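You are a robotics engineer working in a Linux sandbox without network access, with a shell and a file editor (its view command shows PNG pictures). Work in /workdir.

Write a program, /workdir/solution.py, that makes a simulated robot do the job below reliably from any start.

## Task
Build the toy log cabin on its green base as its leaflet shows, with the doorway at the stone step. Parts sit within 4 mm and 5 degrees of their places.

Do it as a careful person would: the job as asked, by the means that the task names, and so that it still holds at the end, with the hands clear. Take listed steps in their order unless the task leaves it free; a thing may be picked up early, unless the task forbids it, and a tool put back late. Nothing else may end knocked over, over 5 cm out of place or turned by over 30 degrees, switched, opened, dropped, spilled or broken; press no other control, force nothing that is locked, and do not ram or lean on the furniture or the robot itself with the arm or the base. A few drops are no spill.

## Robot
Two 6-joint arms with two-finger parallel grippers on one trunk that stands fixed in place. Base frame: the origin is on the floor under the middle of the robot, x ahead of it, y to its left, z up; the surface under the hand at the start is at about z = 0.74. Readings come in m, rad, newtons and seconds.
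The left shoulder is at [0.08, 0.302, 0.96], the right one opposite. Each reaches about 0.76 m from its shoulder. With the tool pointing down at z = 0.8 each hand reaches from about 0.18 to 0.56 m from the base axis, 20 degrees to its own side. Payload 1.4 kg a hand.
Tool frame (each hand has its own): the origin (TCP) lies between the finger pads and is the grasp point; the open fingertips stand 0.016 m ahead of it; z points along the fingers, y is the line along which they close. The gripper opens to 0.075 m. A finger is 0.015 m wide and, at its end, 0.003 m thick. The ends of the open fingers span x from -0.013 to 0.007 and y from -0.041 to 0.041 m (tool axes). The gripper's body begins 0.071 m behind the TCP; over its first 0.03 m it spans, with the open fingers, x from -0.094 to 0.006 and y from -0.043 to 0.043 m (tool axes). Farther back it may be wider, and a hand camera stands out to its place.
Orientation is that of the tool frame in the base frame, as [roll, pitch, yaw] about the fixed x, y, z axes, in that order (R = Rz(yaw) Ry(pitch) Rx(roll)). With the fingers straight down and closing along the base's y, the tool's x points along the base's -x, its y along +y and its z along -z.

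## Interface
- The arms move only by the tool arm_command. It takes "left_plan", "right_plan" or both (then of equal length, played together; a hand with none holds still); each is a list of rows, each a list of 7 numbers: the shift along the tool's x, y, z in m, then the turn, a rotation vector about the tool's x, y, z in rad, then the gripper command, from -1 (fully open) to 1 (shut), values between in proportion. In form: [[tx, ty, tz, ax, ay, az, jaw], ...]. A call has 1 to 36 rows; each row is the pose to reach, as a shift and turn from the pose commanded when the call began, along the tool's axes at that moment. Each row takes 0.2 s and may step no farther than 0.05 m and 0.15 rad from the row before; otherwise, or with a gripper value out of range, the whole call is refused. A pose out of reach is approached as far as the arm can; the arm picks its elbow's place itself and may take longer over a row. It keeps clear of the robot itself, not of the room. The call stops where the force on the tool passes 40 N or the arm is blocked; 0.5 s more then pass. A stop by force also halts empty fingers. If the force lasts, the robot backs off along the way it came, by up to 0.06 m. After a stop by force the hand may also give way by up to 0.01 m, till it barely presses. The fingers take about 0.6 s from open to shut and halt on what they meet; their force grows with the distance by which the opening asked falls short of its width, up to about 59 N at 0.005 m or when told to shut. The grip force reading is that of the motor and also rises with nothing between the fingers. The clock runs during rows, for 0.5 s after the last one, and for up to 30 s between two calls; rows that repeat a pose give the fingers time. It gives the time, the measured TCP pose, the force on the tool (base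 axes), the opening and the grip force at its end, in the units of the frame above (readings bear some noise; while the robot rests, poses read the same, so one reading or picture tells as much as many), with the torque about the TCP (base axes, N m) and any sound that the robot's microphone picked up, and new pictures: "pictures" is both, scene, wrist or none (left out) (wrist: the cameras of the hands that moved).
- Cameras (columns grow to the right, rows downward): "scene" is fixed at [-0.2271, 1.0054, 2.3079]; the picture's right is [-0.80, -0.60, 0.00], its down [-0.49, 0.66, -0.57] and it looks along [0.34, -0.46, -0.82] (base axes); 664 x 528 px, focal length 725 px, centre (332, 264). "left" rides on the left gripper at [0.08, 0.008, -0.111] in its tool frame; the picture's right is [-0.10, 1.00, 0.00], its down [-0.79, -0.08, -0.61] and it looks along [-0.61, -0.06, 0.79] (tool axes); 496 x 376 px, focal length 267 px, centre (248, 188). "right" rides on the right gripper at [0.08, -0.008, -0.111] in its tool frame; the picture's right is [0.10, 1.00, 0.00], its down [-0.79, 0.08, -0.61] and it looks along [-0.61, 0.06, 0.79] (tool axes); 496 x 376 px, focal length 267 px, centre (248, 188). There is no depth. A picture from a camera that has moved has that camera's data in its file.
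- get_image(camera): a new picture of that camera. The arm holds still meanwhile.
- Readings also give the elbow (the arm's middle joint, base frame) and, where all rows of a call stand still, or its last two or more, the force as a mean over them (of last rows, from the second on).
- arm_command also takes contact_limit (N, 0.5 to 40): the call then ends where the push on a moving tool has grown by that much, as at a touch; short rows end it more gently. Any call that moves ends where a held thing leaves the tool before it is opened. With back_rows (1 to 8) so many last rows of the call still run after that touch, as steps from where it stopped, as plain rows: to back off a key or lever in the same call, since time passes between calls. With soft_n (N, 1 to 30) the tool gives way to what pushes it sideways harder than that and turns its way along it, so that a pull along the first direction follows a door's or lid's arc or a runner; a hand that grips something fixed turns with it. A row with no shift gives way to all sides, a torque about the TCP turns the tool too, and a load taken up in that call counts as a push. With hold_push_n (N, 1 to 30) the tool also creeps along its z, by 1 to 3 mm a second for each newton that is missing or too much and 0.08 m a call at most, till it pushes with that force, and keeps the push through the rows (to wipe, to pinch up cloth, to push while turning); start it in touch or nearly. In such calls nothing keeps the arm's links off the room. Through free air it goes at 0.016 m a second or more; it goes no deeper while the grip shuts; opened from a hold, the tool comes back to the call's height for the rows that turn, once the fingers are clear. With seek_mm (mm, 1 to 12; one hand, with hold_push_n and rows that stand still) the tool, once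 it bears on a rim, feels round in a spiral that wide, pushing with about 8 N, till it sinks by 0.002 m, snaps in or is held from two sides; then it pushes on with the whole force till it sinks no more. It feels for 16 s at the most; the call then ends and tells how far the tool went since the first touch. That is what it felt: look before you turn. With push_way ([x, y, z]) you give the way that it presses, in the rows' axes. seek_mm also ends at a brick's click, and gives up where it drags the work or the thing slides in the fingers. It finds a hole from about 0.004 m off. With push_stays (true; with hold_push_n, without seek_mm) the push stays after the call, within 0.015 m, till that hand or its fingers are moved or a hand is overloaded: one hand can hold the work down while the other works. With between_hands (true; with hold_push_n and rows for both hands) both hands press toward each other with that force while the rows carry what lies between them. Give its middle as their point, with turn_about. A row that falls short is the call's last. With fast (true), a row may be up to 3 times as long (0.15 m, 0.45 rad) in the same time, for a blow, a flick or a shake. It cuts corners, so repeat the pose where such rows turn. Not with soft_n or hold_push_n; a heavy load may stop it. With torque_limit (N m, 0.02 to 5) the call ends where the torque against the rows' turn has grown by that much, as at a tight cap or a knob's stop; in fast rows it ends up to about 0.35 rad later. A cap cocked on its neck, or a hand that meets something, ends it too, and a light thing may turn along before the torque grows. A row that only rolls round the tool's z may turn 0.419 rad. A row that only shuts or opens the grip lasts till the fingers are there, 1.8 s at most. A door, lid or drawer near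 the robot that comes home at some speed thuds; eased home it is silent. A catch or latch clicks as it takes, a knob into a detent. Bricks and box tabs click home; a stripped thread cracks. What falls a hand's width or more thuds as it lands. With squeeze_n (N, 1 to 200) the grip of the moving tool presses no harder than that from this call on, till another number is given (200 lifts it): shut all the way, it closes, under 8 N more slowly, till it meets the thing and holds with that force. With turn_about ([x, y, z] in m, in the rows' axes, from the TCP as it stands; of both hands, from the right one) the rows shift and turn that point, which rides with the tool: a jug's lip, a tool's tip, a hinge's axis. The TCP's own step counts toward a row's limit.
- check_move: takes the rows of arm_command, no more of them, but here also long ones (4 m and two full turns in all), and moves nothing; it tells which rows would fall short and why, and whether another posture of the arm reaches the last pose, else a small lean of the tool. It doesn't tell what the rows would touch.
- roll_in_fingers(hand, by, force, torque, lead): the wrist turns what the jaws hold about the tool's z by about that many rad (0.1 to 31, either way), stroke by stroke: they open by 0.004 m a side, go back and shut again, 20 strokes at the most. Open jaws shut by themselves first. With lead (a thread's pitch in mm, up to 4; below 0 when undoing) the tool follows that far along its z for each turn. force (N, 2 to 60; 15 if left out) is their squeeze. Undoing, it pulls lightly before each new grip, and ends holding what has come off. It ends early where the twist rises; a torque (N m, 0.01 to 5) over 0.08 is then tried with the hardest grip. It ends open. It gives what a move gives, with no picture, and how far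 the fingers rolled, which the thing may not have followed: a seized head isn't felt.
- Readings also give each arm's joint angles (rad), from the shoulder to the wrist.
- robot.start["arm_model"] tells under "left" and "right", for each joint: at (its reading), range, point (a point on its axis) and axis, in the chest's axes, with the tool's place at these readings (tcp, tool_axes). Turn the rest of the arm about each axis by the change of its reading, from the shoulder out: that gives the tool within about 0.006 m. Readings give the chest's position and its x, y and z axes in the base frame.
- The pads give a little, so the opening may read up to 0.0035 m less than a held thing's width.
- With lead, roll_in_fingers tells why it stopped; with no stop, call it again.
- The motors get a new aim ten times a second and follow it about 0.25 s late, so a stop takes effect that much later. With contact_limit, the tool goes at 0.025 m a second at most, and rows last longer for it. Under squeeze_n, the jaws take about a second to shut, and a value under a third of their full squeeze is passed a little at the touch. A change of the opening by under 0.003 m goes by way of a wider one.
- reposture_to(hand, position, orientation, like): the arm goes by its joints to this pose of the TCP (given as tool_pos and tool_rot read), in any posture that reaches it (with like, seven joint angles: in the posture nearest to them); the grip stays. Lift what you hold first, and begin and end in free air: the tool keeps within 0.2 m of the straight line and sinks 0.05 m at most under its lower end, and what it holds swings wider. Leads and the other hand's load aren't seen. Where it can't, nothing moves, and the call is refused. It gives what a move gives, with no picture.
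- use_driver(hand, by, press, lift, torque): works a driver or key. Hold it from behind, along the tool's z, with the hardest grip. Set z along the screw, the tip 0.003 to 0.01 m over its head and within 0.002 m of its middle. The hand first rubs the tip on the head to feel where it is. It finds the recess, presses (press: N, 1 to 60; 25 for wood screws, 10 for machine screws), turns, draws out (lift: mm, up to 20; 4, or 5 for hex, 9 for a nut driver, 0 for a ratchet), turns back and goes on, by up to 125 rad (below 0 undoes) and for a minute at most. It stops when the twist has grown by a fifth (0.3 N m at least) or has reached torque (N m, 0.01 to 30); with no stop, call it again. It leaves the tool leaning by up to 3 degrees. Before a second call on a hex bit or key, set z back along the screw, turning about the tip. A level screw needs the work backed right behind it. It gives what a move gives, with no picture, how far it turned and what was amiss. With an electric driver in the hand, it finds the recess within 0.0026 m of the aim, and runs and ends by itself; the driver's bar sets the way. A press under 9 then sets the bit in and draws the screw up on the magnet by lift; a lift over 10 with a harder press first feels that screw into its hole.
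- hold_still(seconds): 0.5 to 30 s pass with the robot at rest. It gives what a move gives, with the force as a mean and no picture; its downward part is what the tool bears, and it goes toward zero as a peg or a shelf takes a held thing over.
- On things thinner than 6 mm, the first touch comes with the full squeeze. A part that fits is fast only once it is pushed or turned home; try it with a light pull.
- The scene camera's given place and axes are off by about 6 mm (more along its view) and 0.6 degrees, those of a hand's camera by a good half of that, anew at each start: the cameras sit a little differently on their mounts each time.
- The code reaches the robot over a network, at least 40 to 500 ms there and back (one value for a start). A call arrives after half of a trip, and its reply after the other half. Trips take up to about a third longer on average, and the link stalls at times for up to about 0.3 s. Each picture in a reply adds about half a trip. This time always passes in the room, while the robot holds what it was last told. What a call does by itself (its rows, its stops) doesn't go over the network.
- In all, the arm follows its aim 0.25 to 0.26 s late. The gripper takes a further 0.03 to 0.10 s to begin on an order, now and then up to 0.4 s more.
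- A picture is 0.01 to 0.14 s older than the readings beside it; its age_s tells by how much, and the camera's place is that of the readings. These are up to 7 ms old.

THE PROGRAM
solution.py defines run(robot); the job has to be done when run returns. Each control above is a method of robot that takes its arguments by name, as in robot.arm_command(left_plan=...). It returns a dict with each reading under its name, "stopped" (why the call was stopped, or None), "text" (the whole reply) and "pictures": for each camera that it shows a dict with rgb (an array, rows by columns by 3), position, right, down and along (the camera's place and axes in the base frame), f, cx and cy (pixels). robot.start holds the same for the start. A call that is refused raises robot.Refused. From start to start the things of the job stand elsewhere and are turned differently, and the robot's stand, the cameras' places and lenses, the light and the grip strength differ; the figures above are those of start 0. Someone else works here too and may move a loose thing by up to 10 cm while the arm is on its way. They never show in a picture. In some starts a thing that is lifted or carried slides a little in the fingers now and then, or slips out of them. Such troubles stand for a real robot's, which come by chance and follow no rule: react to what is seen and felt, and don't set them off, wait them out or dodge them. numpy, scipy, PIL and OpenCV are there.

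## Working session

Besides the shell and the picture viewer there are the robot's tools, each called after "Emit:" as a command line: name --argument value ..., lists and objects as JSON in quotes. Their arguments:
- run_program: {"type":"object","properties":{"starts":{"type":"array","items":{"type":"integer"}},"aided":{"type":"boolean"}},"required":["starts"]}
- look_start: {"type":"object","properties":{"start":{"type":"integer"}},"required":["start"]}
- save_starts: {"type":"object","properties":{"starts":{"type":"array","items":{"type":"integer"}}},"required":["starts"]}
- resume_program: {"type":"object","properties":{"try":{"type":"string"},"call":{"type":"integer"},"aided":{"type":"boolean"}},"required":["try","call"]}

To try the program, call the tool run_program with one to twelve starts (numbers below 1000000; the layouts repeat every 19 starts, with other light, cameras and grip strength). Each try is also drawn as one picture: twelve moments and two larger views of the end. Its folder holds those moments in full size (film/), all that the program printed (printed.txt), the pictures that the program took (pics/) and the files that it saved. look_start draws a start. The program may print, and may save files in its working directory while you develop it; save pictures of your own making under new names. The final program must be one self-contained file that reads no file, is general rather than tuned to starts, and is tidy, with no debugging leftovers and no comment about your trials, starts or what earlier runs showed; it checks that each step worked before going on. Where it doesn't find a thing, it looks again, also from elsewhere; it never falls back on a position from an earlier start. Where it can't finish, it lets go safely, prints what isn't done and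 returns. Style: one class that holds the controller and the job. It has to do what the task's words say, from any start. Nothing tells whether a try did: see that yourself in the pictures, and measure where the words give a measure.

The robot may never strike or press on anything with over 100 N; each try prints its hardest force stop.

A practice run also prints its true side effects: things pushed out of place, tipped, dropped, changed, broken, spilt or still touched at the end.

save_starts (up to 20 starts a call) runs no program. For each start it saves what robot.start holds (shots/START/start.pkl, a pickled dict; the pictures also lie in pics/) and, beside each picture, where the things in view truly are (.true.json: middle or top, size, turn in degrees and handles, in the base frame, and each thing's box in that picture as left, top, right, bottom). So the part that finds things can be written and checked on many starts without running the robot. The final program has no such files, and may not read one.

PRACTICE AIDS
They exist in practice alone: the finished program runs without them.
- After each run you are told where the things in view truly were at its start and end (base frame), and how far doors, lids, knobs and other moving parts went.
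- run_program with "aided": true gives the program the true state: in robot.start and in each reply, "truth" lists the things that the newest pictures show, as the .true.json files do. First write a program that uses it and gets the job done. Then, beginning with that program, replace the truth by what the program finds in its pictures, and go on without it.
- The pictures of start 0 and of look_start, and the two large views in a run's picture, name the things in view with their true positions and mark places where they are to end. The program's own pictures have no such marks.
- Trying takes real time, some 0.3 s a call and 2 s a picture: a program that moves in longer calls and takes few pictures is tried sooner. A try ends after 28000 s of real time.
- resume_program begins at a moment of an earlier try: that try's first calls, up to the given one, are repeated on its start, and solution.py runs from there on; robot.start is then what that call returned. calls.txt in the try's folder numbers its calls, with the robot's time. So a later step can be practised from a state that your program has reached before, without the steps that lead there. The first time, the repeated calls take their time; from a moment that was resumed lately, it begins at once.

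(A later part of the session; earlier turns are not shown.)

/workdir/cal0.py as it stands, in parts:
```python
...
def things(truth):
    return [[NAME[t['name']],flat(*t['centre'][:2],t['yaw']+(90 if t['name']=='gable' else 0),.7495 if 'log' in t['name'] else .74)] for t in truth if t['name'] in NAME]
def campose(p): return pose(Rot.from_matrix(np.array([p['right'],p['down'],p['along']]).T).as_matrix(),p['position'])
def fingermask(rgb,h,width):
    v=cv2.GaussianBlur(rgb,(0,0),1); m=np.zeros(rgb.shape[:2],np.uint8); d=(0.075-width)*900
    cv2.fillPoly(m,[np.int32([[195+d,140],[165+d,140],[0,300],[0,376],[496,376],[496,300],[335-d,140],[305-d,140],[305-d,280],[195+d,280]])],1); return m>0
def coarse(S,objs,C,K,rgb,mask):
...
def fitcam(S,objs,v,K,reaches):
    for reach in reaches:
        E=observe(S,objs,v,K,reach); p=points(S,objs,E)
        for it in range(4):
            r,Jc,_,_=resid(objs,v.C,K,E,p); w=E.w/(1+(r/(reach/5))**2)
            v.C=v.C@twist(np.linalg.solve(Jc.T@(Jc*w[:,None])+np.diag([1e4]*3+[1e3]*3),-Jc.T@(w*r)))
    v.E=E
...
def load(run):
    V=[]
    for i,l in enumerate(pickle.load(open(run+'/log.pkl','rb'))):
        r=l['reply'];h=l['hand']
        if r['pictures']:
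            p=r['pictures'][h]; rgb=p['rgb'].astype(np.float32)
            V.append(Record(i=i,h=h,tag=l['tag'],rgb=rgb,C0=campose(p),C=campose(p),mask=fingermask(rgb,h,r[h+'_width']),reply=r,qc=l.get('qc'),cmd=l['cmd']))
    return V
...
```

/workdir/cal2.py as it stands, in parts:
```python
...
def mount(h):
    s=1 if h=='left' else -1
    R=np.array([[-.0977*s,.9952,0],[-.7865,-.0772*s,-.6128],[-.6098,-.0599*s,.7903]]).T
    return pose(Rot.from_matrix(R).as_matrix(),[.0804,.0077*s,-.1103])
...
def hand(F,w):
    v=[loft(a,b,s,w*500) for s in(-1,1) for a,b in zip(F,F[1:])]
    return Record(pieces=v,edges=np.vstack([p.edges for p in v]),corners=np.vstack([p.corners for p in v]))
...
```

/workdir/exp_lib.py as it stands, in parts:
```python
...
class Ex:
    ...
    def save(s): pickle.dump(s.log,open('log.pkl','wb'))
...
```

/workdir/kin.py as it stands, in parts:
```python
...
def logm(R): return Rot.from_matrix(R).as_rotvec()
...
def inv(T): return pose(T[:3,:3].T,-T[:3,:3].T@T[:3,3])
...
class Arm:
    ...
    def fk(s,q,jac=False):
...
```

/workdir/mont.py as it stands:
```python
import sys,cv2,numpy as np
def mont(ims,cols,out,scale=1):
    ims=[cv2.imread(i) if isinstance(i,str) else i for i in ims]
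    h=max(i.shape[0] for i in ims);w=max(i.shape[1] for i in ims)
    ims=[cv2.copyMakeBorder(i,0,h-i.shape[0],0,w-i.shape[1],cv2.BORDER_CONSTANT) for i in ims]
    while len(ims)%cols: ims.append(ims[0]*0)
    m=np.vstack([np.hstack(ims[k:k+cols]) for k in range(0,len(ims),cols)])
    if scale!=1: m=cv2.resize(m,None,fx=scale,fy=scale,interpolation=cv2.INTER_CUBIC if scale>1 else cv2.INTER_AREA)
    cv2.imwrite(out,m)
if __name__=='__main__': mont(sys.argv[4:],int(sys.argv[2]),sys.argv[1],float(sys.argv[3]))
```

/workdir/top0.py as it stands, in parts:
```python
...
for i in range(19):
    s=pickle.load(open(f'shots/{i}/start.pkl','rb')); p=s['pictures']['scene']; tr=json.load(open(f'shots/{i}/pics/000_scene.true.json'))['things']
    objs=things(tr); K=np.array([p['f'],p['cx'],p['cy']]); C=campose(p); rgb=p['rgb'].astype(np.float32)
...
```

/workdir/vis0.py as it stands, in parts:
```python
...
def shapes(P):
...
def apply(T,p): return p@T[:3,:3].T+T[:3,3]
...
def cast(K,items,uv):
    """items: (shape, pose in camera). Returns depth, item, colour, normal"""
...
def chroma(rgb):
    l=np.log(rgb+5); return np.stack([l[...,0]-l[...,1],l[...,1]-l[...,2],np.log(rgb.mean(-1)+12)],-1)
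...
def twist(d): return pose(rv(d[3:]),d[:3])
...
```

```bash
cd /workdir && cat > err1.py <<'E'
from cal2 import *
P,objs,V,prior=pickle.load(open('b9.pkl','rb')); F,ML,MR=pickle.load(open('f.pkl','rb'))
st=pickle.load(open('shots/9/start.pkl','rb')); L=pickle.load(open('runs/006_start9/log.pkl','rb'))
def grav(a,q):
    T,Jm,Pt=a.fk(q,True); X=Jm[3:].T
    ms=[((Pt[1]+Pt[2])/2,1.,1),((Pt[2]+Pt[3])/2,.9,2),(Pt[4],.4,3),(apply(T,np.array([-.0,0,-.11])),.9,5)]
    return np.array([sum(np.cross(p-Pt[i],[0,0,-9.81*m])@X[i] for p,m,j in ms if j>=i) for i in range(6)])
for h,M in(('left',ML),('right',MR)):
    a=Arm(st,h); W=[v for v in V if v.h==h and v.i not in(48,50,43)]
    side=np.zeros(6);last=np.array(st[h+'_joint angles'])[J];SD=[]
    for l in L:
        q=np.array(l['reply'][h+'_joint angles'])[J]; side=np.clip(side+(q-last)/.012,-1,1); last=q; SD.append(side)
    Q=[np.array(v.reply[h+'_joint angles'])[J] for v in W]; G=[grav(a,q)-[0,7,4.3,0,0,0] for q in Q]
    def model(x,q,g,s): return twist(x[12:18])@a.fk(q+x[:6]+x[6:12]*g+x[24:30]*s+x[30:36]*np.tanh(g/.1))@twist(x[18:24])@M
    def err(x):
        Ts=[model(x,q,g,SD[v.i]) for v,q,g in zip(W,Q,G)]
        return np.array([np.r_[((T@inv(M))[:3,3]-(v.C@inv(M))[:3,3])*1000,np.degrees(logm(T[:3,:3]@v.C[:3,:3].T))] for v,T in zip(W,Ts)])
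    z=[1e-6]*6;o=[.05]*6;f=[.01,.01,.01,.03,.03,.03];b=[.01]*6;t=[.003]*3+[.01]*3;g=[1e-6]*3+[.01]*3
    for name,sd in [('offsets',o+z+z+z+b+z),('+flex',o+f+z+z+b+z),('+g',o+f+z+z+b+g),('+base',o+f+b+z+b+z),('+tool',o+f+z+t+b+z),('all',o+f+b+t+b+g)]:
        r=least_squares(lambda x:np.r_[(err(x)*[1,1,1,4,4,4]).ravel()*2,x/sd],np.zeros(36),x_scale=sd); e=err(r.x)
        print(h,name,e.std(0),*[x.round(0) for x in (r.x*1000).reshape(6,6) if abs(x).max()>.1])
    for v,ee,g in zip(W,e,G): print(v.i,v.tag,ee,SD[v.i])
E
python err1.py; cat runs/004_start10/printed.txt | head -100
```

```text
left offsets [2.06 3.82 2.57 0.47 0.52 0.51] [  0. -45.  60. -66.  -8.   5.] [ -2.  -3.   1.  -7.  -3. -13.]
left +flex [2.08 3.84 2.16 0.44 0.55 0.51] [  0. -48.  58. -66.  -8.   5.] [  0.   2. -13.  10. -12.  12.] [ -1.  -3.   1.  -6.  -3. -13.]
left +g [2.02 3.71 2.17 0.42 0.52 0.51] [  0. -48.  59. -67.  -9.   4.] [ -0.   2. -10.  27.  37.   4.] [ -2.  -3.   2.  -6.  -1. -13.] [ -0.   0.  -0.  -7. -18.   1.]
left +base [1.61 1.46 1.82 0.45 0.45 0.5 ] [  0.  -7.   5. -50. -14.   3.] [ -0.   0. -16.  14. -14.  11.] [-4.  8. -2.  7. -7.  2.] [ -3.  -4.   1.  -6.  -2. -13.]
left +tool [1.89 3.81 2.22 0.44 0.52 0.51] [  1. -48.  50. -56. -12.   5.] [ -0.   2. -14.  12. -12.  19.] [ 1.  1.  2. -5. -2. -1.] [ -1.  -2.   2.  -7.  -2. -13.]
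left all [1.38 1.25 1.82 0.41 0.4  0.49] [  1.  -5.   6. -55. -17.   3.] [-0. -0. -9. 30. 29.  3.] [-4.  7. -2.  6. -6.  2.] [ 1.  1. -0. -4.  3. -1.] [ -3.  -4.   2.  -7.   0. -13.] [  0.   0.  -0.  -8. -12.   0.]
1 jaw [ 1.93 -0.92  0.14 -0.25 -0.36  0.59] [ 1.   1.  -1.   1.  -0.5 -1. ]
7 base [ 0.55 -1.17 -1.68 -0.09 -0.27  0.28] [ 1.    1.    1.   -1.   -0.58 -0.58]
8 base [-0.73  0.64 -0.42  0.15 -0.26 -0.88] [ 1.    0.75  1.   -1.   -0.5  -1.  ]
9 base [ 1.12  0.76 -0.57  0.26 -0.33 -0.18] [ 1. -1.  1. -1.  1. -1.]
10 base [-0.21 -1.29 -0.04 -0.12 -0.01 -0.01] [-1.  1. -1. -1. -1.  1.]
11 base [ 0.92 -0.28  1.02 -0.18 -0.41  0.3 ] [ 1.  1. -1.  1.  1.  1.]
12 base [ 1.28 -0.86 -0.07 -0.47 -0.54  0.23] [ 1.   -1.   -0.67  1.    1.    1.  ]
13 base [-0.58  0.89  1.7   0.01  0.1   0.25] [ 1.  1. -1.  1.  1. -1.]
14 base [-0.34  0.23 -3.22 -0.07  0.08 -0.24] [-1. -1.  1. -1. -1. -1.]
15 base [-3.23  0.51  0.28  0.58  1.04  0.48] [-1.  1. -1.  1. -1. -1.]
16 small [ 0.19 -0.69 -0.47 -0.15 -0.15  0.51] [-1.    1.   -0.42  1.   -1.   -1.  ]
17 small [-0.18  1.01  1.17  0.5  -0.2   0.61] [ 0.75  1.   -1.   -1.    1.   -1.  ]
18 small [-0.58  1.25  1.23  0.44 -0.08 -0.69] [-1.  1. -1. -1.  1.  1.]
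24 parts [ 2.87  0.34  3.23  0.34 -0.45  0.45] [-1.  1. -1.  1.  1. -1.]
25 parts [ 0.69 -1.1  -2.33 -1.21  0.27 -0.93] [ 1. -1.  1. -1.  1. -1.]
26 parts [-0.84 -1.    0.51 -0.39  0.41  0.35] [-1.   -0.75  0.08 -1.    1.    1.  ]
27 parts [-0.33 -0.07 -0.93 -0.07 -0.14 -0.75] [ 1. -1.  1. -1.  1. -1.]
28 parts [-2.63 -2.79 -4.75 -0.38  0.73  0.34] [-1.  1. -1.  1. -1. -1.]
29 parts [ 0.11  0.29  3.17  0.32 -0.27 -0.26] [ 1. -1.  1. -1.  1.  1.]
30 parts [-0.55  1.52  0.51  0.54 -0.   -0.6 ] [ 0.75 -1.    1.   -1.   -1.   -1.  ]
31 parts [-1.34 -0.67  0.19  0.29  0.61  0.23] [ 1. -1. -1.  1. -1. -1.]
32 parts [ 1.88  3.39  1.34  0.15 -0.13 -0.09] [-1.    1.   -1.    1.   -1.    0.33]
right offsets [1.7  2.19 1.45 0.34 0.38 0.44] [ -3.  11. -15.  21.   8.  10.] [ -2.  -1.  -0.  -6.  -7. -13.]
right +flex [1.5  1.86 1.55 0.32 0.31 0.44] [ -3.   7. -10.  17.   9.  11.] [  0.   1.   4.   7. -26.  42.] [ -1.  -3.  -1.  -4.  -8. -13.]
right +g [1.39 1.75 1.53 0.32 0.32 0.46] [-3.  7. -9. 17.  9. 11.] [ -0.   1.   4.  -5. -14.  10.] [ -1.  -3.  -2.  -5.  -8. -12.] [ 0. -0.  0.  5. -3. 11.]
right +base [1.   1.55 1.58 0.3  0.32 0.41] [-1. -0. -9. 24.  3. 16.] [ -0.   1.  -5.  17. -18.  39.] [ 9. -7. -6. -5. -7.  2.] [ -1.  -3.  -2.  -4.  -9. -12.]
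right +tool [1.13 1.1  1.32 0.35 0.24 0.44] [ -4.  10. -18.  11.   7.  10.] [-0.  1. -5. 16. 23. 37.] [ 4.  0. -0. -0. 11.  0.] [ -1.  -2.   1.  -3.  -4. -13.]
right all [0.83 0.8  1.24 0.3  0.26 0.41] [ -1.   6. -12.  10.   1.  14.] [  0.   1. -11.   7. -13.   8.] [ 7. -3. -4. -2. -5.  2.] [ 3. -0. -3.  2. 11.  1.] [ -1.  -2.  -0.  -4.  -5. -13.] [-0. -0.  0.  4. 11.  8.]
34 jaw [ 0.43 -1.8  -0.79 -0.14 -0.19  0.17] [ 1.    1.   -1.    0.75  0.25  1.  ]
40 base [-0.46 -0.88 -2.87 -0.18 -0.06  0.36] [1.   1.   0.75 0.25 0.25 1.  ]
41 base [ 0.01  0.64  1.23  0.23 -0.1  -0.52] [ 1.    1.   -0.83  1.    0.25 -1.  ]
42 base [ 1.46  0.91  1.08  0.44 -0.05 -0.64] [-1.    0.83  0.92  1.    0.25  1.  ]
44 base [-0.86  1.26 -0.22  0.22 -0.1   0.41] [ 0.33 -1.    1.   -1.    1.   -1.  ]
45 parts [-0.72 -0.49 -0.17  0.04  0.33  0.21] [-1.  1. -1.  1.  1.  1.]
46 parts [-0.2  -0.09 -1.34  0.54 -0.15  0.48] [ 1. -1.  1. -1.  1. -1.]
47 parts [ 0.76  0.58  1.89 -0.47  0.63 -0.32] [-1. -1.  1. -1. -1. -1.]
49 parts [-0.77  0.11  0.63 -0.14  0.01 -0.55] [ 1.  1. -1. -1.  1.  1.]
51 parts [-0.86  0.05 -0.44 -0.25  0.12 -0.01] [-1. -1.  1.  1.  1.  1.]
52 parts [ 1.55  0.17  0.14  0.25 -0.4   0.57] [-1.  1. -1.  1. -1. -1.]
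53 parts [-0.34 -0.44  0.87 -0.23  0.14 -0.12] [ 1.  1. -1.  1. -1. -1.]
park right t 2.4 err mm [ 1.8 -1.8 -0.3] deg [-1.32 -1.35 -2.23] F [-6.5, 1.0, -3.8] w 0.0749 None
 left t 4.6 err mm [-7.2  3.3  3.5] deg [ 0.33  0.63 -0.37] F [-10.3, 5.8, -1.3] w 0.075 None
0.060 [0.049 0.014 0.025 0.035 0.034 0.037] [ -5. -23.  17. -25. -26. -23.] [-10.5, 5.9, -2.7] [-0.11, -0.09, -0.08] None
0.120 [0.113 0.07  0.081 0.091 0.092 0.097] [ -3. -25.  19. -29. -28. -23.] [-10.5, 5.3, -2.6] [-0.14, -0.04, -0.1] None
0.125 [0.115 0.074 0.081 0.103 0.109 0.111] [ -5. -25.  22. -22. -16. -14.] [-9.5, 7.2, -2.2] [-0.16, -0.08, -0.09] None
0.130 [0.115 0.076 0.091 0.11  0.111 0.114] [ -7. -27.  19. -20. -19. -16.] [-10.6, 6.6, -2.7] [-0.13, -0.1, -0.08] None
0.135 [0.115 0.088 0.101 0.117 0.114 0.118] [-10. -23.  17. -18. -21. -17.] [-12.1, 6.8, -2.0] [-0.18, -0.07, -0.11] None
0.140 [0.123 0.088 0.105 0.119 0.123 0.126] [ -8. -26.  17. -21. -17. -14.] [-7.6, 5.3, -2.0] [-0.13, -0.03, -0.09] None
0.145 [0.127 0.094 0.105 0.122 0.127 0.128] [ -9. -25.  20. -23. -18. -17.] [-10.3, 6.5, -2.3] [-0.18, -0.1, -0.09] None
0.150 [0.129 0.098 0.109 0.127 0.13  0.133] [-10. -26.  20. -23. -20. -17.] [-9.7, 6.7, -2.7] [-0.18, -0.06, -0.1] None
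0.150 [0.129 0.098 0.109 0.129 0.13  0.133] [-10. -26.  20. -21. -20. -17.] [-10.8, 7.0, -3.1] [-0.15, -0.08, -0.06] None
0.150 [0.129 0.102 0.109 0.129 0.13  0.133] [-10. -24.  20. -21. -20. -17.] [-10.3, 6.4, -2.8] [-0.15, -0.06, -0.09] None
0.135 [0.127 0.102 0.111 0.127 0.13  0.132] [ -4. -16.  12.  -8.  -5.  -3.] [-7.1, 3.9, -2.0] [-0.05, -0.01, -0.03] None
0.120 [0.119 0.098 0.111 0.125 0.127 0.13 ] [ -0. -11.   4.   5.   7.  10.] [-3.8, 1.9, 0.1] [0.07, 0.01, 0.06] None
0.105 [0.115 0.098 0.109 0.122 0.12  0.118] [ 5. -3. -2. 17. 15. 13.] [3.4, -3.5, 1.0] [0.19, 0.06, 0.08] None
0.090 [0.109 0.098 0.109 0.113 0.111 0.107] [ 10.   4. -10.  23.  21.  17.] [4.8, -3.6, 1.3] [0.14, 0.1, 0.06] None
0.075 [0.087 0.094 0.105 0.099 0.097 0.091] [  6.  10. -15.  24.  22.  16.] [6.0, -5.1, 1.6] [0.16, 0.08, 0.1] None
0.060 [0.073 0.094 0.095 0.085 0.078 0.07 ] [  7.  17. -18.  25.  18.  10.] [6.9, -5.1, 2.3] [0.13, 0.1, 0.11] None
0.045 [0.059 0.094 0.081 0.071 0.066 0.062] [  7.  25. -18.  26.  21.  17.] [8.6, -6.4, 1.8] [0.15, 0.12, 0.08] None
0.030 [0.039 0.09  0.063 0.057 0.045 0.041] [  5.  30. -17.  27.  15.  11.] [10.5, -5.4, 1.3] [0.12, 0.1, 0.1] None
0.015 [0.031 0.084 0.039 0.038 0.036 0.032] [  8.  35. -12.  23.  21.  17.] [11.0, -5.6, 0.1] [0.15, 0.08, 0.08] None
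0.000 [0.011 0.066 0.025 0.023 0.017 0.011] [  6.  33. -13.  23.  17.  11.] [10.7, -5.0, 0.8] [0.16, 0.14, 0.1] None
-0.003 [0.011 0.066 0.025 0.021 0.015 0.009] [  7.  35. -14.  24.  18.  12.] [9.3, -5.8, 0.3] [0.18, 0.1, 0.09] None
-0.006 [0.011 0.062 0.017 0.016 0.013 0.008] [  9.  34. -12.  22.  19.  14.] [11.7, -5.8, 0.6] [0.16, 0.07, 0.09] None
-0.009 [0.011 0.062 0.017 0.016 0.01  0.006] [ 10.  36. -13.  25.  19.  15.] [8.0, -5.4, -0.3] [0.19, 0.06, 0.09] None
-0.012 [0.007 0.062 0.017 0.012 0.005 0.001] [ 10.  37. -15.  24.  17.  13.] [9.2, -4.9, 0.2] [0.18, 0.1, 0.1] None
-0.015 [ 0.003  0.062  0.017  0.01   0.005 -0.001] [  9.  39. -16.  25.  20.  14.] [9.2, -6.0, 0.7] [0.14, 0.12, 0.09] None
-0.018 [-0.003  0.052  0.011  0.003 -0.002 -0.006] [  8.  35. -15.  21.  16.  12.] [11.0, -5.1, 0.5] [0.14, 0.12, 0.08] None
-0.021 [-0.007  0.048 -0.001 -0.002 -0.004 -0.008] [  7.  35. -10.  19.  17.  13.] [8.0, -4.6, 0.2] [0.15, 0.03, 0.12] None
-0.060 [-0.049  0.006 -0.027 -0.032 -0.036 -0.04 ] [  6.  33. -17.  28.  24.  20.] [10.7, -4.6, 1.6] [0.17, 0.13, 0.1] None
-0.120 [-0.105 -0.046 -0.073 -0.082 -0.093 -0.099] [  8.  37. -24.  38.  27.  21.] [9.6, -4.0, 0.6] [0.13, 0.13, 0.09] None
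-0.060 [-0.069 -0.046 -0.069 -0.086 -0.079 -0.08 ] [ -4.   7.   4. -26. -19. -20.] [2.1, 1.2, -1.4] [-0.16, -0.14, -0.1] None
0.000 [-0.011 -0.038 -0.053 -0.033 -0.027 -0.026] [ -5. -19.  26. -33. -27. -26.] [-8.4, 4.4, -2.2] [-0.12, -0.14, -0.07] None
dither [ 1. 23. -6. 14.  8.  4.]
dither [  1. -11.  10. -11.  -6.  -6.]
dither [ 1. 16.  7. -2.  3.  1.]
hold [ 2. 16.  5. -2.  3.  1.]
 left t 62.5 err mm [-8.   0.3  6.6] deg [-0.18  0.82  0.05] F [-7.9, 3.0, -1.0] w 0.075 None
0.060 [ 0.047 -0.015 -0.025  0.024  0.033  0.036] [ -7. -38.  43. -36. -27. -24.] [-14.9, 7.5, -4.1] [-0.06, -0.11, -0.16] None
0.120 [0.109 0.051 0.049 0.079 0.094 0.096] [ -6. -35.  36. -41. -26. -24.] [-13.2, 7.0, -3.3] [-0.06, -0.1, -0.15] None
0.125 [0.113 0.055 0.053 0.093 0.107 0.108] [ -6. -35.  36. -32. -18. -17.] [-15.4, 9.0, -4.4] [-0.11, -0.11, -0.14] None
0.130 [0.117 0.057 0.059 0.097 0.115 0.113] [ -7. -37.  36. -33. -15. -17.] [-15.1, 9.0, -5.2] [-0.15, -0.1, -0.12] None
0.135 [0.119 0.071 0.073 0.104 0.119 0.12 ] [ -8. -32.  31. -31. -16. -15.] [-15.1, 9.7, -4.4] [-0.11, -0.1, -0.08] None
0.140 [0.119 0.089 0.107 0.118 0.121 0.125] [-11. -26.  17. -22. -19. -15.] [-16.2, 8.6, -4.0] [-0.14, -0.07, -0.14] None
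0.145 [0.131 0.093 0.111 0.125 0.128 0.129] [ -7. -26.  17. -20. -17. -16.] [-16.0, 8.6, -4.5] [-0.1, -0.09, -0.15] None
0.150 [0.133 0.099 0.119 0.134 0.133 0.138] [ -9. -26.  16. -16. -17. -12.] [-11.5, 7.2, -2.9] [-0.11, -0.04, -0.13] None
0.150 [0.133 0.099 0.119 0.134 0.133 0.138] [ -9. -26.  16. -16. -17. -12.] [-7.3, 4.0, -1.1] [-0.08, 0.01, -0.1] None
0.150 [0.133 0.099 0.119 0.134 0.133 0.138] [ -9. -26.  16. -16. -17. -12.] [-7.0, 5.0, 0.2] [-0.04, -0.01, -0.09] None
0.135 [0.131 0.103 0.121 0.134 0.131 0.136] [ -2. -16.   7.  -1.  -4.   1.] [-10.5, 5.2, -2.8] [-0.07, -0.04, 0.0] None
0.120 [0.127 0.099 0.119 0.132 0.131 0.134] [  3. -11.   1.  12.  11.  14.] [-6.1, 2.6, -0.7] [0.01, 0.06, 0.09] None
0.105 [0.119 0.099 0.119 0.132 0.122 0.12 ] [ 7. -3. -7. 27. 17. 15.] [-0.1, -0.7, 1.8] [0.15, 0.1, 0.09] None
0.090 [0.105 0.097 0.111 0.107 0.108 0.104] [  7.   3. -10.  17.  18.  14.] [5.9, -5.4, 4.4] [0.12, 0.1, 0.12] None
0.075 [0.089 0.097 0.115 0.107 0.094 0.09 ] [  7.  11. -20.  32.  19.  15.] [-0.8, -1.9, -0.4] [0.13, 0.09, 0.13] None
0.060 [0.075 0.097 0.111 0.097 0.079 0.073] [  7.  18. -25.  37.  19.  13.] [3.5, -2.4, 2.7] [0.14, 0.1, 0.1] None
0.045 [0.063 0.097 0.083 0.078 0.068 0.062] [  9.  26. -19.  33.  23.  17.] [7.3, -5.2, 1.0] [0.14, 0.16, 0.12] None
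0.030 [0.043 0.093 0.083 0.065 0.047 0.047] [  6.  31. -26.  35.  17.  17.] [8.3, -4.4, 3.1] [0.09, 0.16, 0.14] None
0.015 [0.033 0.089 0.053 0.041 0.032 0.029] [  9.  37. -19.  26.  17.  14.] [15.7, -8.1, 2.4] [0.11, 0.09, 0.12] None
0.000 [0.015 0.079 0.011 0.02  0.018 0.012] [ 7. 39. -5. 20. 18. 12.] [15.4, -8.1, 2.9] [0.14, 0.11, 0.11] None
-0.003 [0.011 0.075 0.007 0.015 0.012 0.008] [ 7. 39. -5. 18. 15. 11.] [16.3, -8.0, 2.8] [0.14, 0.13, 0.09] None
-0.006 [0.007 0.075 0.011 0.015 0.012 0.007] [ 6. 40. -8. 21. 18. 13.] [8.7, -4.3, -0.4] [0.1, 0.07, 0.14] None
-0.009 [ 0.007  0.075  0.011  0.015  0.009 -0.   ] [  8.  42. -10.  24.  18.   9.] [11.9, -7.2, 1.1] [0.13, 0.09, 0.09] None
-0.012 [ 0.001  0.065 -0.001  0.006  0.002 -0.   ] [ 6. 38. -5. 18. 14. 12.] [14.5, -7.0, 1.4] [0.15, 0.08, 0.15] None
-0.015 [ 0.001  0.065 -0.001  0.006  0.002 -0.   ] [ 8. 40. -7. 21. 17. 15.] [8.0, -5.3, 0.0] [0.1, 0.06, 0.1] None
-0.018 [-0.003  0.061 -0.001  0.006 -0.003 -0.007] [ 7. 39. -8. 24. 15. 11.] [13.3, -5.8, 1.5] [0.14, 0.09, 0.12] None
-0.021 [-0.003  0.061 -0.003  0.006 -0.003 -0.007] [ 9. 41. -9. 27. 18. 14.] [12.6, -6.9, 2.2] [0.13, 0.12, 0.11] None
-0.060 [-0.051  0.023 -0.031 -0.031 -0.035 -0.046] [  4.  41. -14.  29.  25.  14.] [15.3, -6.2, 2.3] [0.09, 0.13, 0.14] None
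-0.120 [-0.115 -0.033 -0.077 -0.081 -0.096 -0.1  ] [  2.  43. -21.  39.  24.  20.] [16.6, -6.3, 3.3] [0.08, 0.18, 0.08] None
-0.060 [-0.075 -0.033 -0.087 -0.093 -0.084 -0.081] [ -8.  13.  14. -33. -24. -21.] [1.9, -0.8, -1.3] [-0.11, -0.11, -0.11] None
0.000 [-0.007 -0.029 -0.031 -0.031 -0.022 -0.018] [ -4. -15.  16. -31. -22. -18.] [-10.1, 5.4, -4.0] [-0.11, -0.11, -0.1] None
dither [ 0. 14.  2. 13.  9.  5.]
dither [  0. -15.  11. -11.  -7.  -6.]
dither [-2.  9.  6.  3.  2. -4.]
hold [-2.  7.  6.  3.  2. -4.]
```

```bash
cd /workdir && cat > col0.py <<'E'
from cal2 import *
import json
P,objs9,V,prior=pickle.load(open('b9.pkl','rb')); F,ML,MR=pickle.load(open('f.pkl','rb')); S=shapes(P)
ims=[];D=[]
g=np.stack(np.meshgrid(np.arange(496)+.5,np.arange(376)+.5),-1).reshape(-1,2)
def labels(objs,C,M,w,rgb):
    d,who,col,_=cast(K,[(S[k],inv(C)@T) for k,T in objs]+[(hand(F,w),inv(M))],g); col=col.reshape(376,496).astype(np.uint8)
    pure=(cv2.erode(col,np.ones((5,5)))==cv2.dilate(col,np.ones((5,5)))); pure[255:]=0
    return col,pure
for i in range(19):
    s=pickle.load(open(f'shots/{i}/start.pkl','rb'))
    for h in('left','right'):
        p=s['pictures'][h]; tr=json.load(open(f'shots/{i}/pics/000_scene.true.json'))['things']; objs=things(tr); rgb=p['rgb'].astype(np.float32)
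        v=Record(rgb=rgb,C=campose(p),mask=fingermask(rgb,h,s[h+'_width'])); v.C=coarse(S,objs,v.C,K,rgb,v.mask)
        try: fitcam(S,objs,v,K,[14,10,6,4,2.5])
        except Exception as e: print(i,h,e); continue
        col,pure=labels(objs,v.C,mount(h),s[h+'_width'],rgb); c=chroma(rgb); good=((v.E.w>0)&(abs(v.E.off)<1)).sum()/max(1,len(v.E.w))
        m=(c[...,0]<0)&(c[...,1]<.3)&(col==TABLE)&pure
        print(i,h[0],'%.2f'%good,*[np.median(c[mm],0) if mm.sum()>30 else '[       -         ]' for mm in [m]+[(col==k)&pure for k in(GREEN,WOOD,BROWN,RED,FINGER)]])
        ims.append(p['rgb'][::-1,::-1,::-1].copy()); cv2.putText(ims[-1],f'{i}{h[0]}',(5,30),0,1,(0,255,255),2)
mont(ims[:36],6,'v/a.png',.62)
E
python col0.py
```

```text
0 l 0.77 [-0.17 -0.1   4.89] [-0.08  0.66  4.73] [0.37 0.61 4.92] [       -         ] [1.03 0.22 4.35] [0.19 0.23 3.94]
0 r 0.64 [-0.17 -0.09  4.82] [-0.09  0.65  4.87] [0.36 0.61 4.91] [0.47 0.42 4.24] [0.17 0.15 4.14] [0.17 0.22 3.94]
1 l 0.69 [-0.19 -0.08  4.62] [-0.1   0.69  4.57] [0.38 0.67 4.68] [       -         ] [       -         ] [0.24 0.41 3.67]
1 r 0.58 [-0.21 -0.08  4.75] [-0.12  0.67  4.79] [0.34 0.66 4.88] [0.47 0.45 3.94] [0.93 0.2  4.48] [0.17 0.3  3.82]
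2 l 0.72 [-0.17 -0.09  5.04] [-0.09  0.65  4.95] [0.39 0.65 4.97] [       -         ] [1.   0.2  4.64] [0.23 0.35 4.  ]
2 r 0.46 [-0.17 -0.11  4.97] [-0.1   0.61  5.02] [0.34 0.58 5.14] [0.37 0.24 4.84] [1.   0.17 4.71] [0.28 0.41 3.94]
3 l 0.70 [-0.21 -0.1   4.86] [-0.12  0.66  4.77] [0.36 0.64 4.76] [       -         ] [1.   0.22 4.27] [0.2  0.37 3.7 ]
3 r 0.57 [-0.24 -0.16  4.96] [-0.15  0.59  4.99] [0.31 0.56 4.98] [0.47 0.44 4.11] [0.21 0.37 3.81] [0.14 0.18 4.06]
4 l 0.71 [-0.2  -0.13  4.75] [-0.12  0.64  4.68] [0.36 0.6  4.78] [       -         ] [       -         ] [0.19 0.28 3.72]
4 r 0.44 [-0.2  -0.12  4.79] [-0.13  0.64  4.77] [0.34 0.61 4.86] [0.5  0.48 3.94] [0.93 0.17 4.39] [0.15 0.24 3.89]
5 l 0.76 [-0.22 -0.1   4.99] [-0.14  0.64  4.92] [0.32 0.61 4.94] [       -         ] [0.95 0.28 4.16] [0.11 0.21 4.02]
5 r 0.69 [-0.17 -0.08  4.7 ] [-0.1   0.67  4.79] [0.39 0.66 4.73] [0.52 0.52 4.09] [0.96 0.22 4.3 ] [0.21 0.31 3.71]
6 l 0.41 [-0.27 -0.11  4.72] [-0.17  0.65  4.65] [0.3  0.62 4.73] [       -         ] [       -         ] [0.13 0.33 3.8 ]
6 r 0.56 [-0.22 -0.07  5.02] [-0.14  0.66  5.08] [0.34 0.69 5.02] [0.48 0.51 4.3 ] [0.9  0.2  4.69] [0.21 0.34 4.01]
7 l 0.69 [-0.2  -0.12  4.93] [-0.11  0.62  4.86] [0.35 0.6  4.97] [       -         ] [       -         ] [0.19 0.29 4.03]
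7 r 0.54 [-0.17 -0.1   4.86] [-0.1   0.61  4.89] [0.33 0.57 5.03] [0.39 0.28 4.69] [0.31 0.38 3.91] [0.28 0.43 3.84]
8 l 0.78 [-0.18 -0.07  4.9 ] [-0.09  0.66  4.87] [0.34 0.61 5.02] [       -         ] [1.02 0.25 4.37] [0.17 0.25 3.97]
8 r 0.72 [-0.19 -0.11  4.81] [-0.11  0.61  4.88] [0.32 0.57 5.02] [0.46 0.42 4.13] [0.97 0.2  4.34] [0.16 0.22 3.94]
9 l 0.85 [-0.18 -0.16  4.92] [-0.09  0.6   4.88] [0.38 0.58 4.91] [       -         ] [1.06 0.28 3.96] [0.2  0.19 3.78]
9 r 0.74 [-0.16 -0.1   4.74] [-0.1   0.66  4.78] [0.39 0.65 4.76] [0.58 0.62 3.8 ] [1.   0.2  4.37] [0.17 0.2  3.85]
10 l 0.69 [-0.27 -0.1   4.97] [-0.17  0.64  4.88] [0.28 0.63 4.91] [       -         ] [0.94 0.23 4.15] [0.02 0.17 3.87]
10 r 0.77 [-0.21 -0.06  4.85] [-0.13  0.69  4.84] [0.34 0.7  4.77] [0.51 0.64 3.97] [0.93 0.26 4.34] [0.09 0.24 3.86]
11 l 0.77 [-0.24 -0.11  4.99] [-0.15  0.63  4.88] [0.32 0.62 4.95] [       -         ] [0.94 0.18 4.53] [0.14 0.27 3.92]
11 r 0.45 [-0.22 -0.1   4.86] [-0.15  0.62  4.94] [0.29 0.59 5.01] [0.42 0.41 4.47] [0.67 0.27 3.91] [0.25 0.42 3.71]
12 l 0.54 [-0.2  -0.09  5.11] [-0.11  0.63  5.06] [0.33 0.62 5.07] [       -         ] [0.9  0.18 4.81] [0.16 0.24 3.93]
12 r 0.67 [-0.17 -0.06  4.9 ] [-0.09  0.66  4.95] [0.35 0.67 4.98] [0.51 0.5  4.23] [0.96 0.21 4.7 ] [0.2  0.3  3.85]
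13 l 0.80 [-0.17 -0.13  5.07] [-0.1   0.59  5.  ] [0.32 0.57 5.05] [       -         ] [1.1  0.37 4.02] [0.13 0.15 4.03]
13 r 0.83 [-0.16 -0.09  5.03] [-0.08  0.63  5.12] [0.38 0.65 5.05] [0.53 0.5  4.32] [1.03 0.37 4.26] [0.19 0.22 4.03]
14 l 0.77 [-0.19 -0.08  4.98] [-0.1   0.67  4.9 ] [0.35 0.64 5.06] [       -         ] [1.   0.21 4.53] [0.18 0.28 3.96]
14 r 0.54 [-0.22 -0.09  4.81] [-0.14  0.65  4.8 ] [0.34 0.66 4.71] [0.45 0.45 4.04] [0.88 0.2  4.4 ] [0.16 0.22 3.71]
15 l 0.58 [-0.21 -0.11  4.94] [-0.12  0.64  4.16] [0.34 0.6  4.96] [       -         ] [       -         ] [0.22 0.36 3.92]
15 r 0.58 [-0.21 -0.1   4.92] [-0.11  0.64  4.92] [0.31 0.61 5.04] [0.48 0.42 4.18] [0.9  0.18 4.6 ] [0.2  0.27 3.83]
16 l 0.56 [-0.22 -0.08  5.04] [-0.13  0.65  5.01] [0.31 0.61 5.09] [       -         ] [       -         ] [0.13 0.29 4.01]
16 r 0.59 [-0.15 -0.05  5.  ] [-0.07  0.68  5.03] [0.36 0.67 5.09] [0.52 0.51 4.2 ] [0.94 0.23 4.74] [0.21 0.33 3.94]
17 l 0.78 [-0.21 -0.08  4.9 ] [-0.13  0.67  4.87] [0.33 0.62 4.95] [       -         ] [       -         ] [0.14 0.23 3.84]
17 r 0.82 [-0.18 -0.08  4.83] [-0.11  0.66  4.91] [0.38 0.68 4.88] [0.49 0.48 4.25] [0.97 0.22 4.43] [0.17 0.22 3.96]
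18 l 0.73 [-0.18 -0.06  5.11] [-0.1   0.67  5.05] [0.33 0.63 5.16] [       -         ] [       -         ] [0.18 0.3  4.1 ]
18 r 0.69 [-0.17 -0.06  5.14] [-0.08  0.66  5.16] [0.33 0.64 5.21] [0.48 0.42 4.43] [0.95 0.22 4.76] [0.19 0.26 4.02]
```

View /workdir/v/a.png

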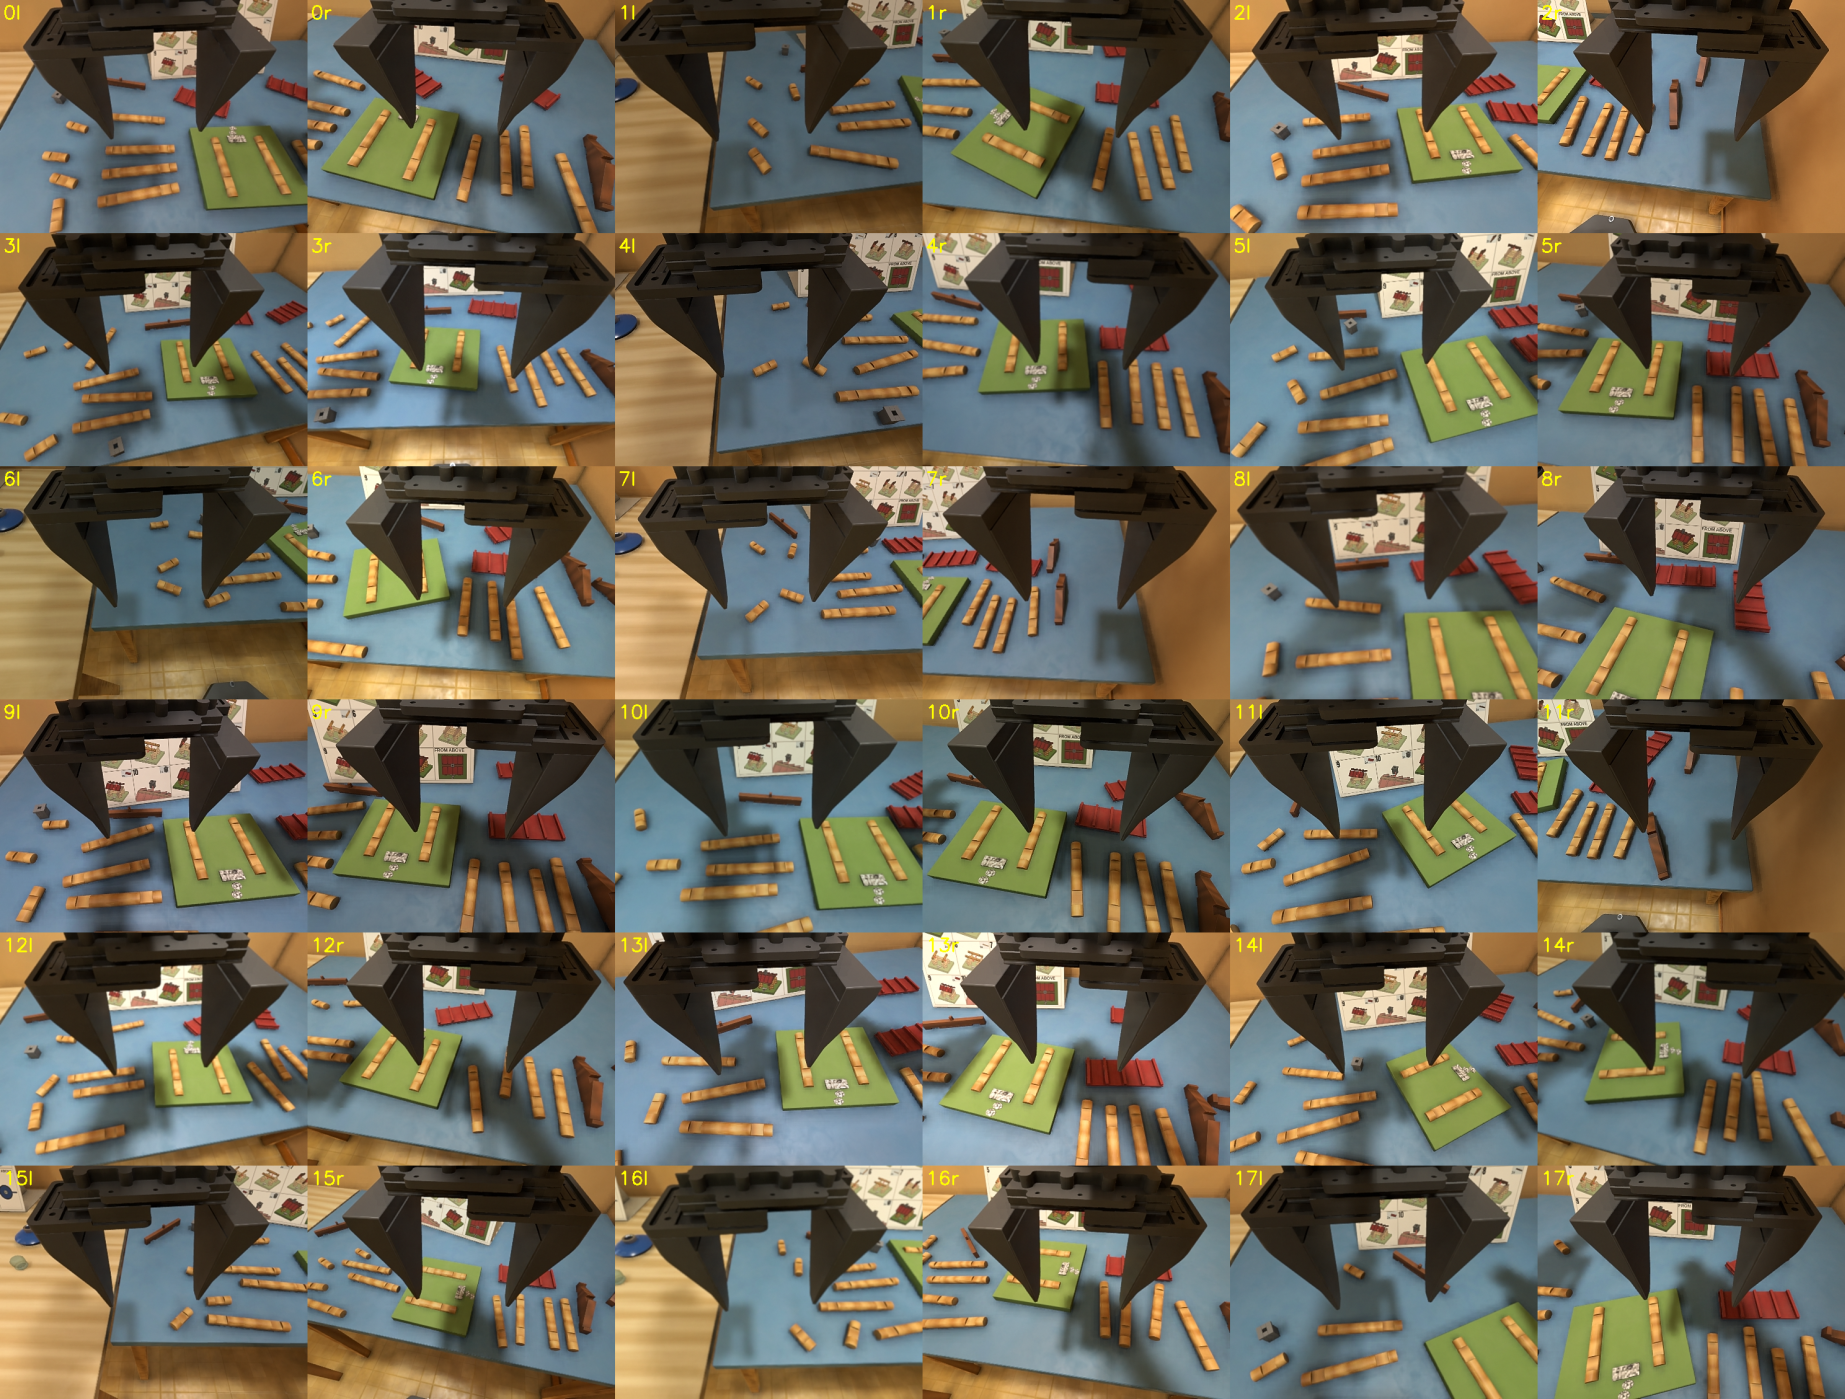

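```bash
cd /workdir && cat > col1.py <<'E'
from cal2 import *
import json
P,objs9,V,prior=pickle.load(open('b9.pkl','rb')); F,ML,MR=pickle.load(open('f.pkl','rb')); S=shapes(P)
D=[]
g=np.stack(np.meshgrid(np.arange(496)+.5,np.arange(376)+.5),-1).reshape(-1,2)
def add(objs,C,M,w,rgb,src):
    d,who,col,_=cast(K,[(S[k],inv(C)@T) for k,T in objs]+[(hand(F,w),inv(M))],g); col=col.reshape(376,496).astype(np.uint8)
    k=np.ones((5,5)); pure=(cv2.erode(col,k)==cv2.dilate(col,k)); pure[255:]=0
    fing=cv2.dilate((col==FINGER).astype(np.uint8),np.ones((25,25)))>0; pure&=~fing|(cv2.erode((col==FINGER).astype(np.uint8),np.ones((25,25)))>0)
    near=cv2.dilate(((col!=0)&(col!=FINGER)).astype(np.uint8),np.ones((25,25)))>0; pure&=near|(col==FINGER)
    c=chroma(cv2.GaussianBlur(rgb,(0,0),.7)); m=(c[...,0]<-.1)&(c[...,1]<.1)&(col==TABLE)
    ref=np.r_[np.median(c[m][:,:2],0),np.percentile(c[m][:,2],75)] if m.sum()>500 else np.array([-.19,-.1,4.9])
    D.append(np.c_[c[pure]-ref+[-.19,-.1,0],col[pure],np.full(pure.sum(),src)])
for v in V:
    if v.i not in(48,50,43): add(objs9,v.C,ML if v.h=='left' else MR,v.reply[v.h+'_width'],v.rgb,0)
for i in range(19):
    s=pickle.load(open(f'shots/{i}/start.pkl','rb'))
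    for h in('left','right'):
        p=s['pictures'][h]; tr=json.load(open(f'shots/{i}/pics/000_scene.true.json'))['things']; objs=things(tr); rgb=p['rgb'].astype(np.float32)
        v=Record(rgb=rgb,C=campose(p),mask=fingermask(rgb,h,s[h+'_width'])); v.C=coarse(S,objs,v.C,K,rgb,v.mask); fitcam(S,objs,v,K,[14,10,6,4,2.5])
        if ((v.E.w>0)&(abs(v.E.off)<1)).mean()>.55: add(objs,v.C,mount(h),s[h+'_width'],rgb,1)
D=np.vstack(D).astype(np.float32); np.save('cols.npy',D)
E
python col1.py; cat > col2.py <<'E'
import numpy as np,cv2
from mont import mont
D=np.load('cols.npy'); ims=[]
names='TABLE,GREEN,WOOD,BROWN,RED,GREY,STONE,FINGER'.split(',')
def plot(x,y,xr,yr,t):
    H=np.histogram2d(y,x,(100,110),(yr,xr))[0][::-1]; im=cv2.resize(cv2.applyColorMap((np.log1p(H)/np.log1p(H.max())*255).astype(np.uint8),cv2.COLORMAP_INFERNO),(440,400),interpolation=cv2.INTER_NEAREST)
    for v in np.arange(-2,2.1,.5):
        u=int((v-xr[0])/(xr[1]-xr[0])*440); cv2.line(im,(u,0),(u,400),(90,90,90)); cv2.putText(im,str(v),(u+2,395),0,.4,(255,255,255))
        u=int((yr[1]-v)/(yr[1]-yr[0])*400); cv2.line(im,(0,u),(440,u),(90,90,90)); cv2.putText(im,str(v),(2,u-2),0,.4,(255,255,255))
    cv2.putText(im,t,(60,20),0,.6,(255,255,255)); return im
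for ks in((0,1,2,3),(4,5,6,7)):
    ims+=[plot(D[D[:,3]==k,0],D[D[:,3]==k,1],(-.6,1.6),(-.4,1.6),names[k]+' a,b') for k in ks]
    ims+=[plot(D[D[:,3]==k,1 if k in(2,3) else 0]-(D[D[:,3]==k,0] if k in(2,3) else 0),D[D[:,3]==k,2],(-.6,1.6),(-2.3,.8),names[k]+(' b-a,L' if k in(2,3) else ' a,L')) for k in ks]
mont(ims,4,'v/a.png')
E
python col2.py
```

```text
(no output)
```

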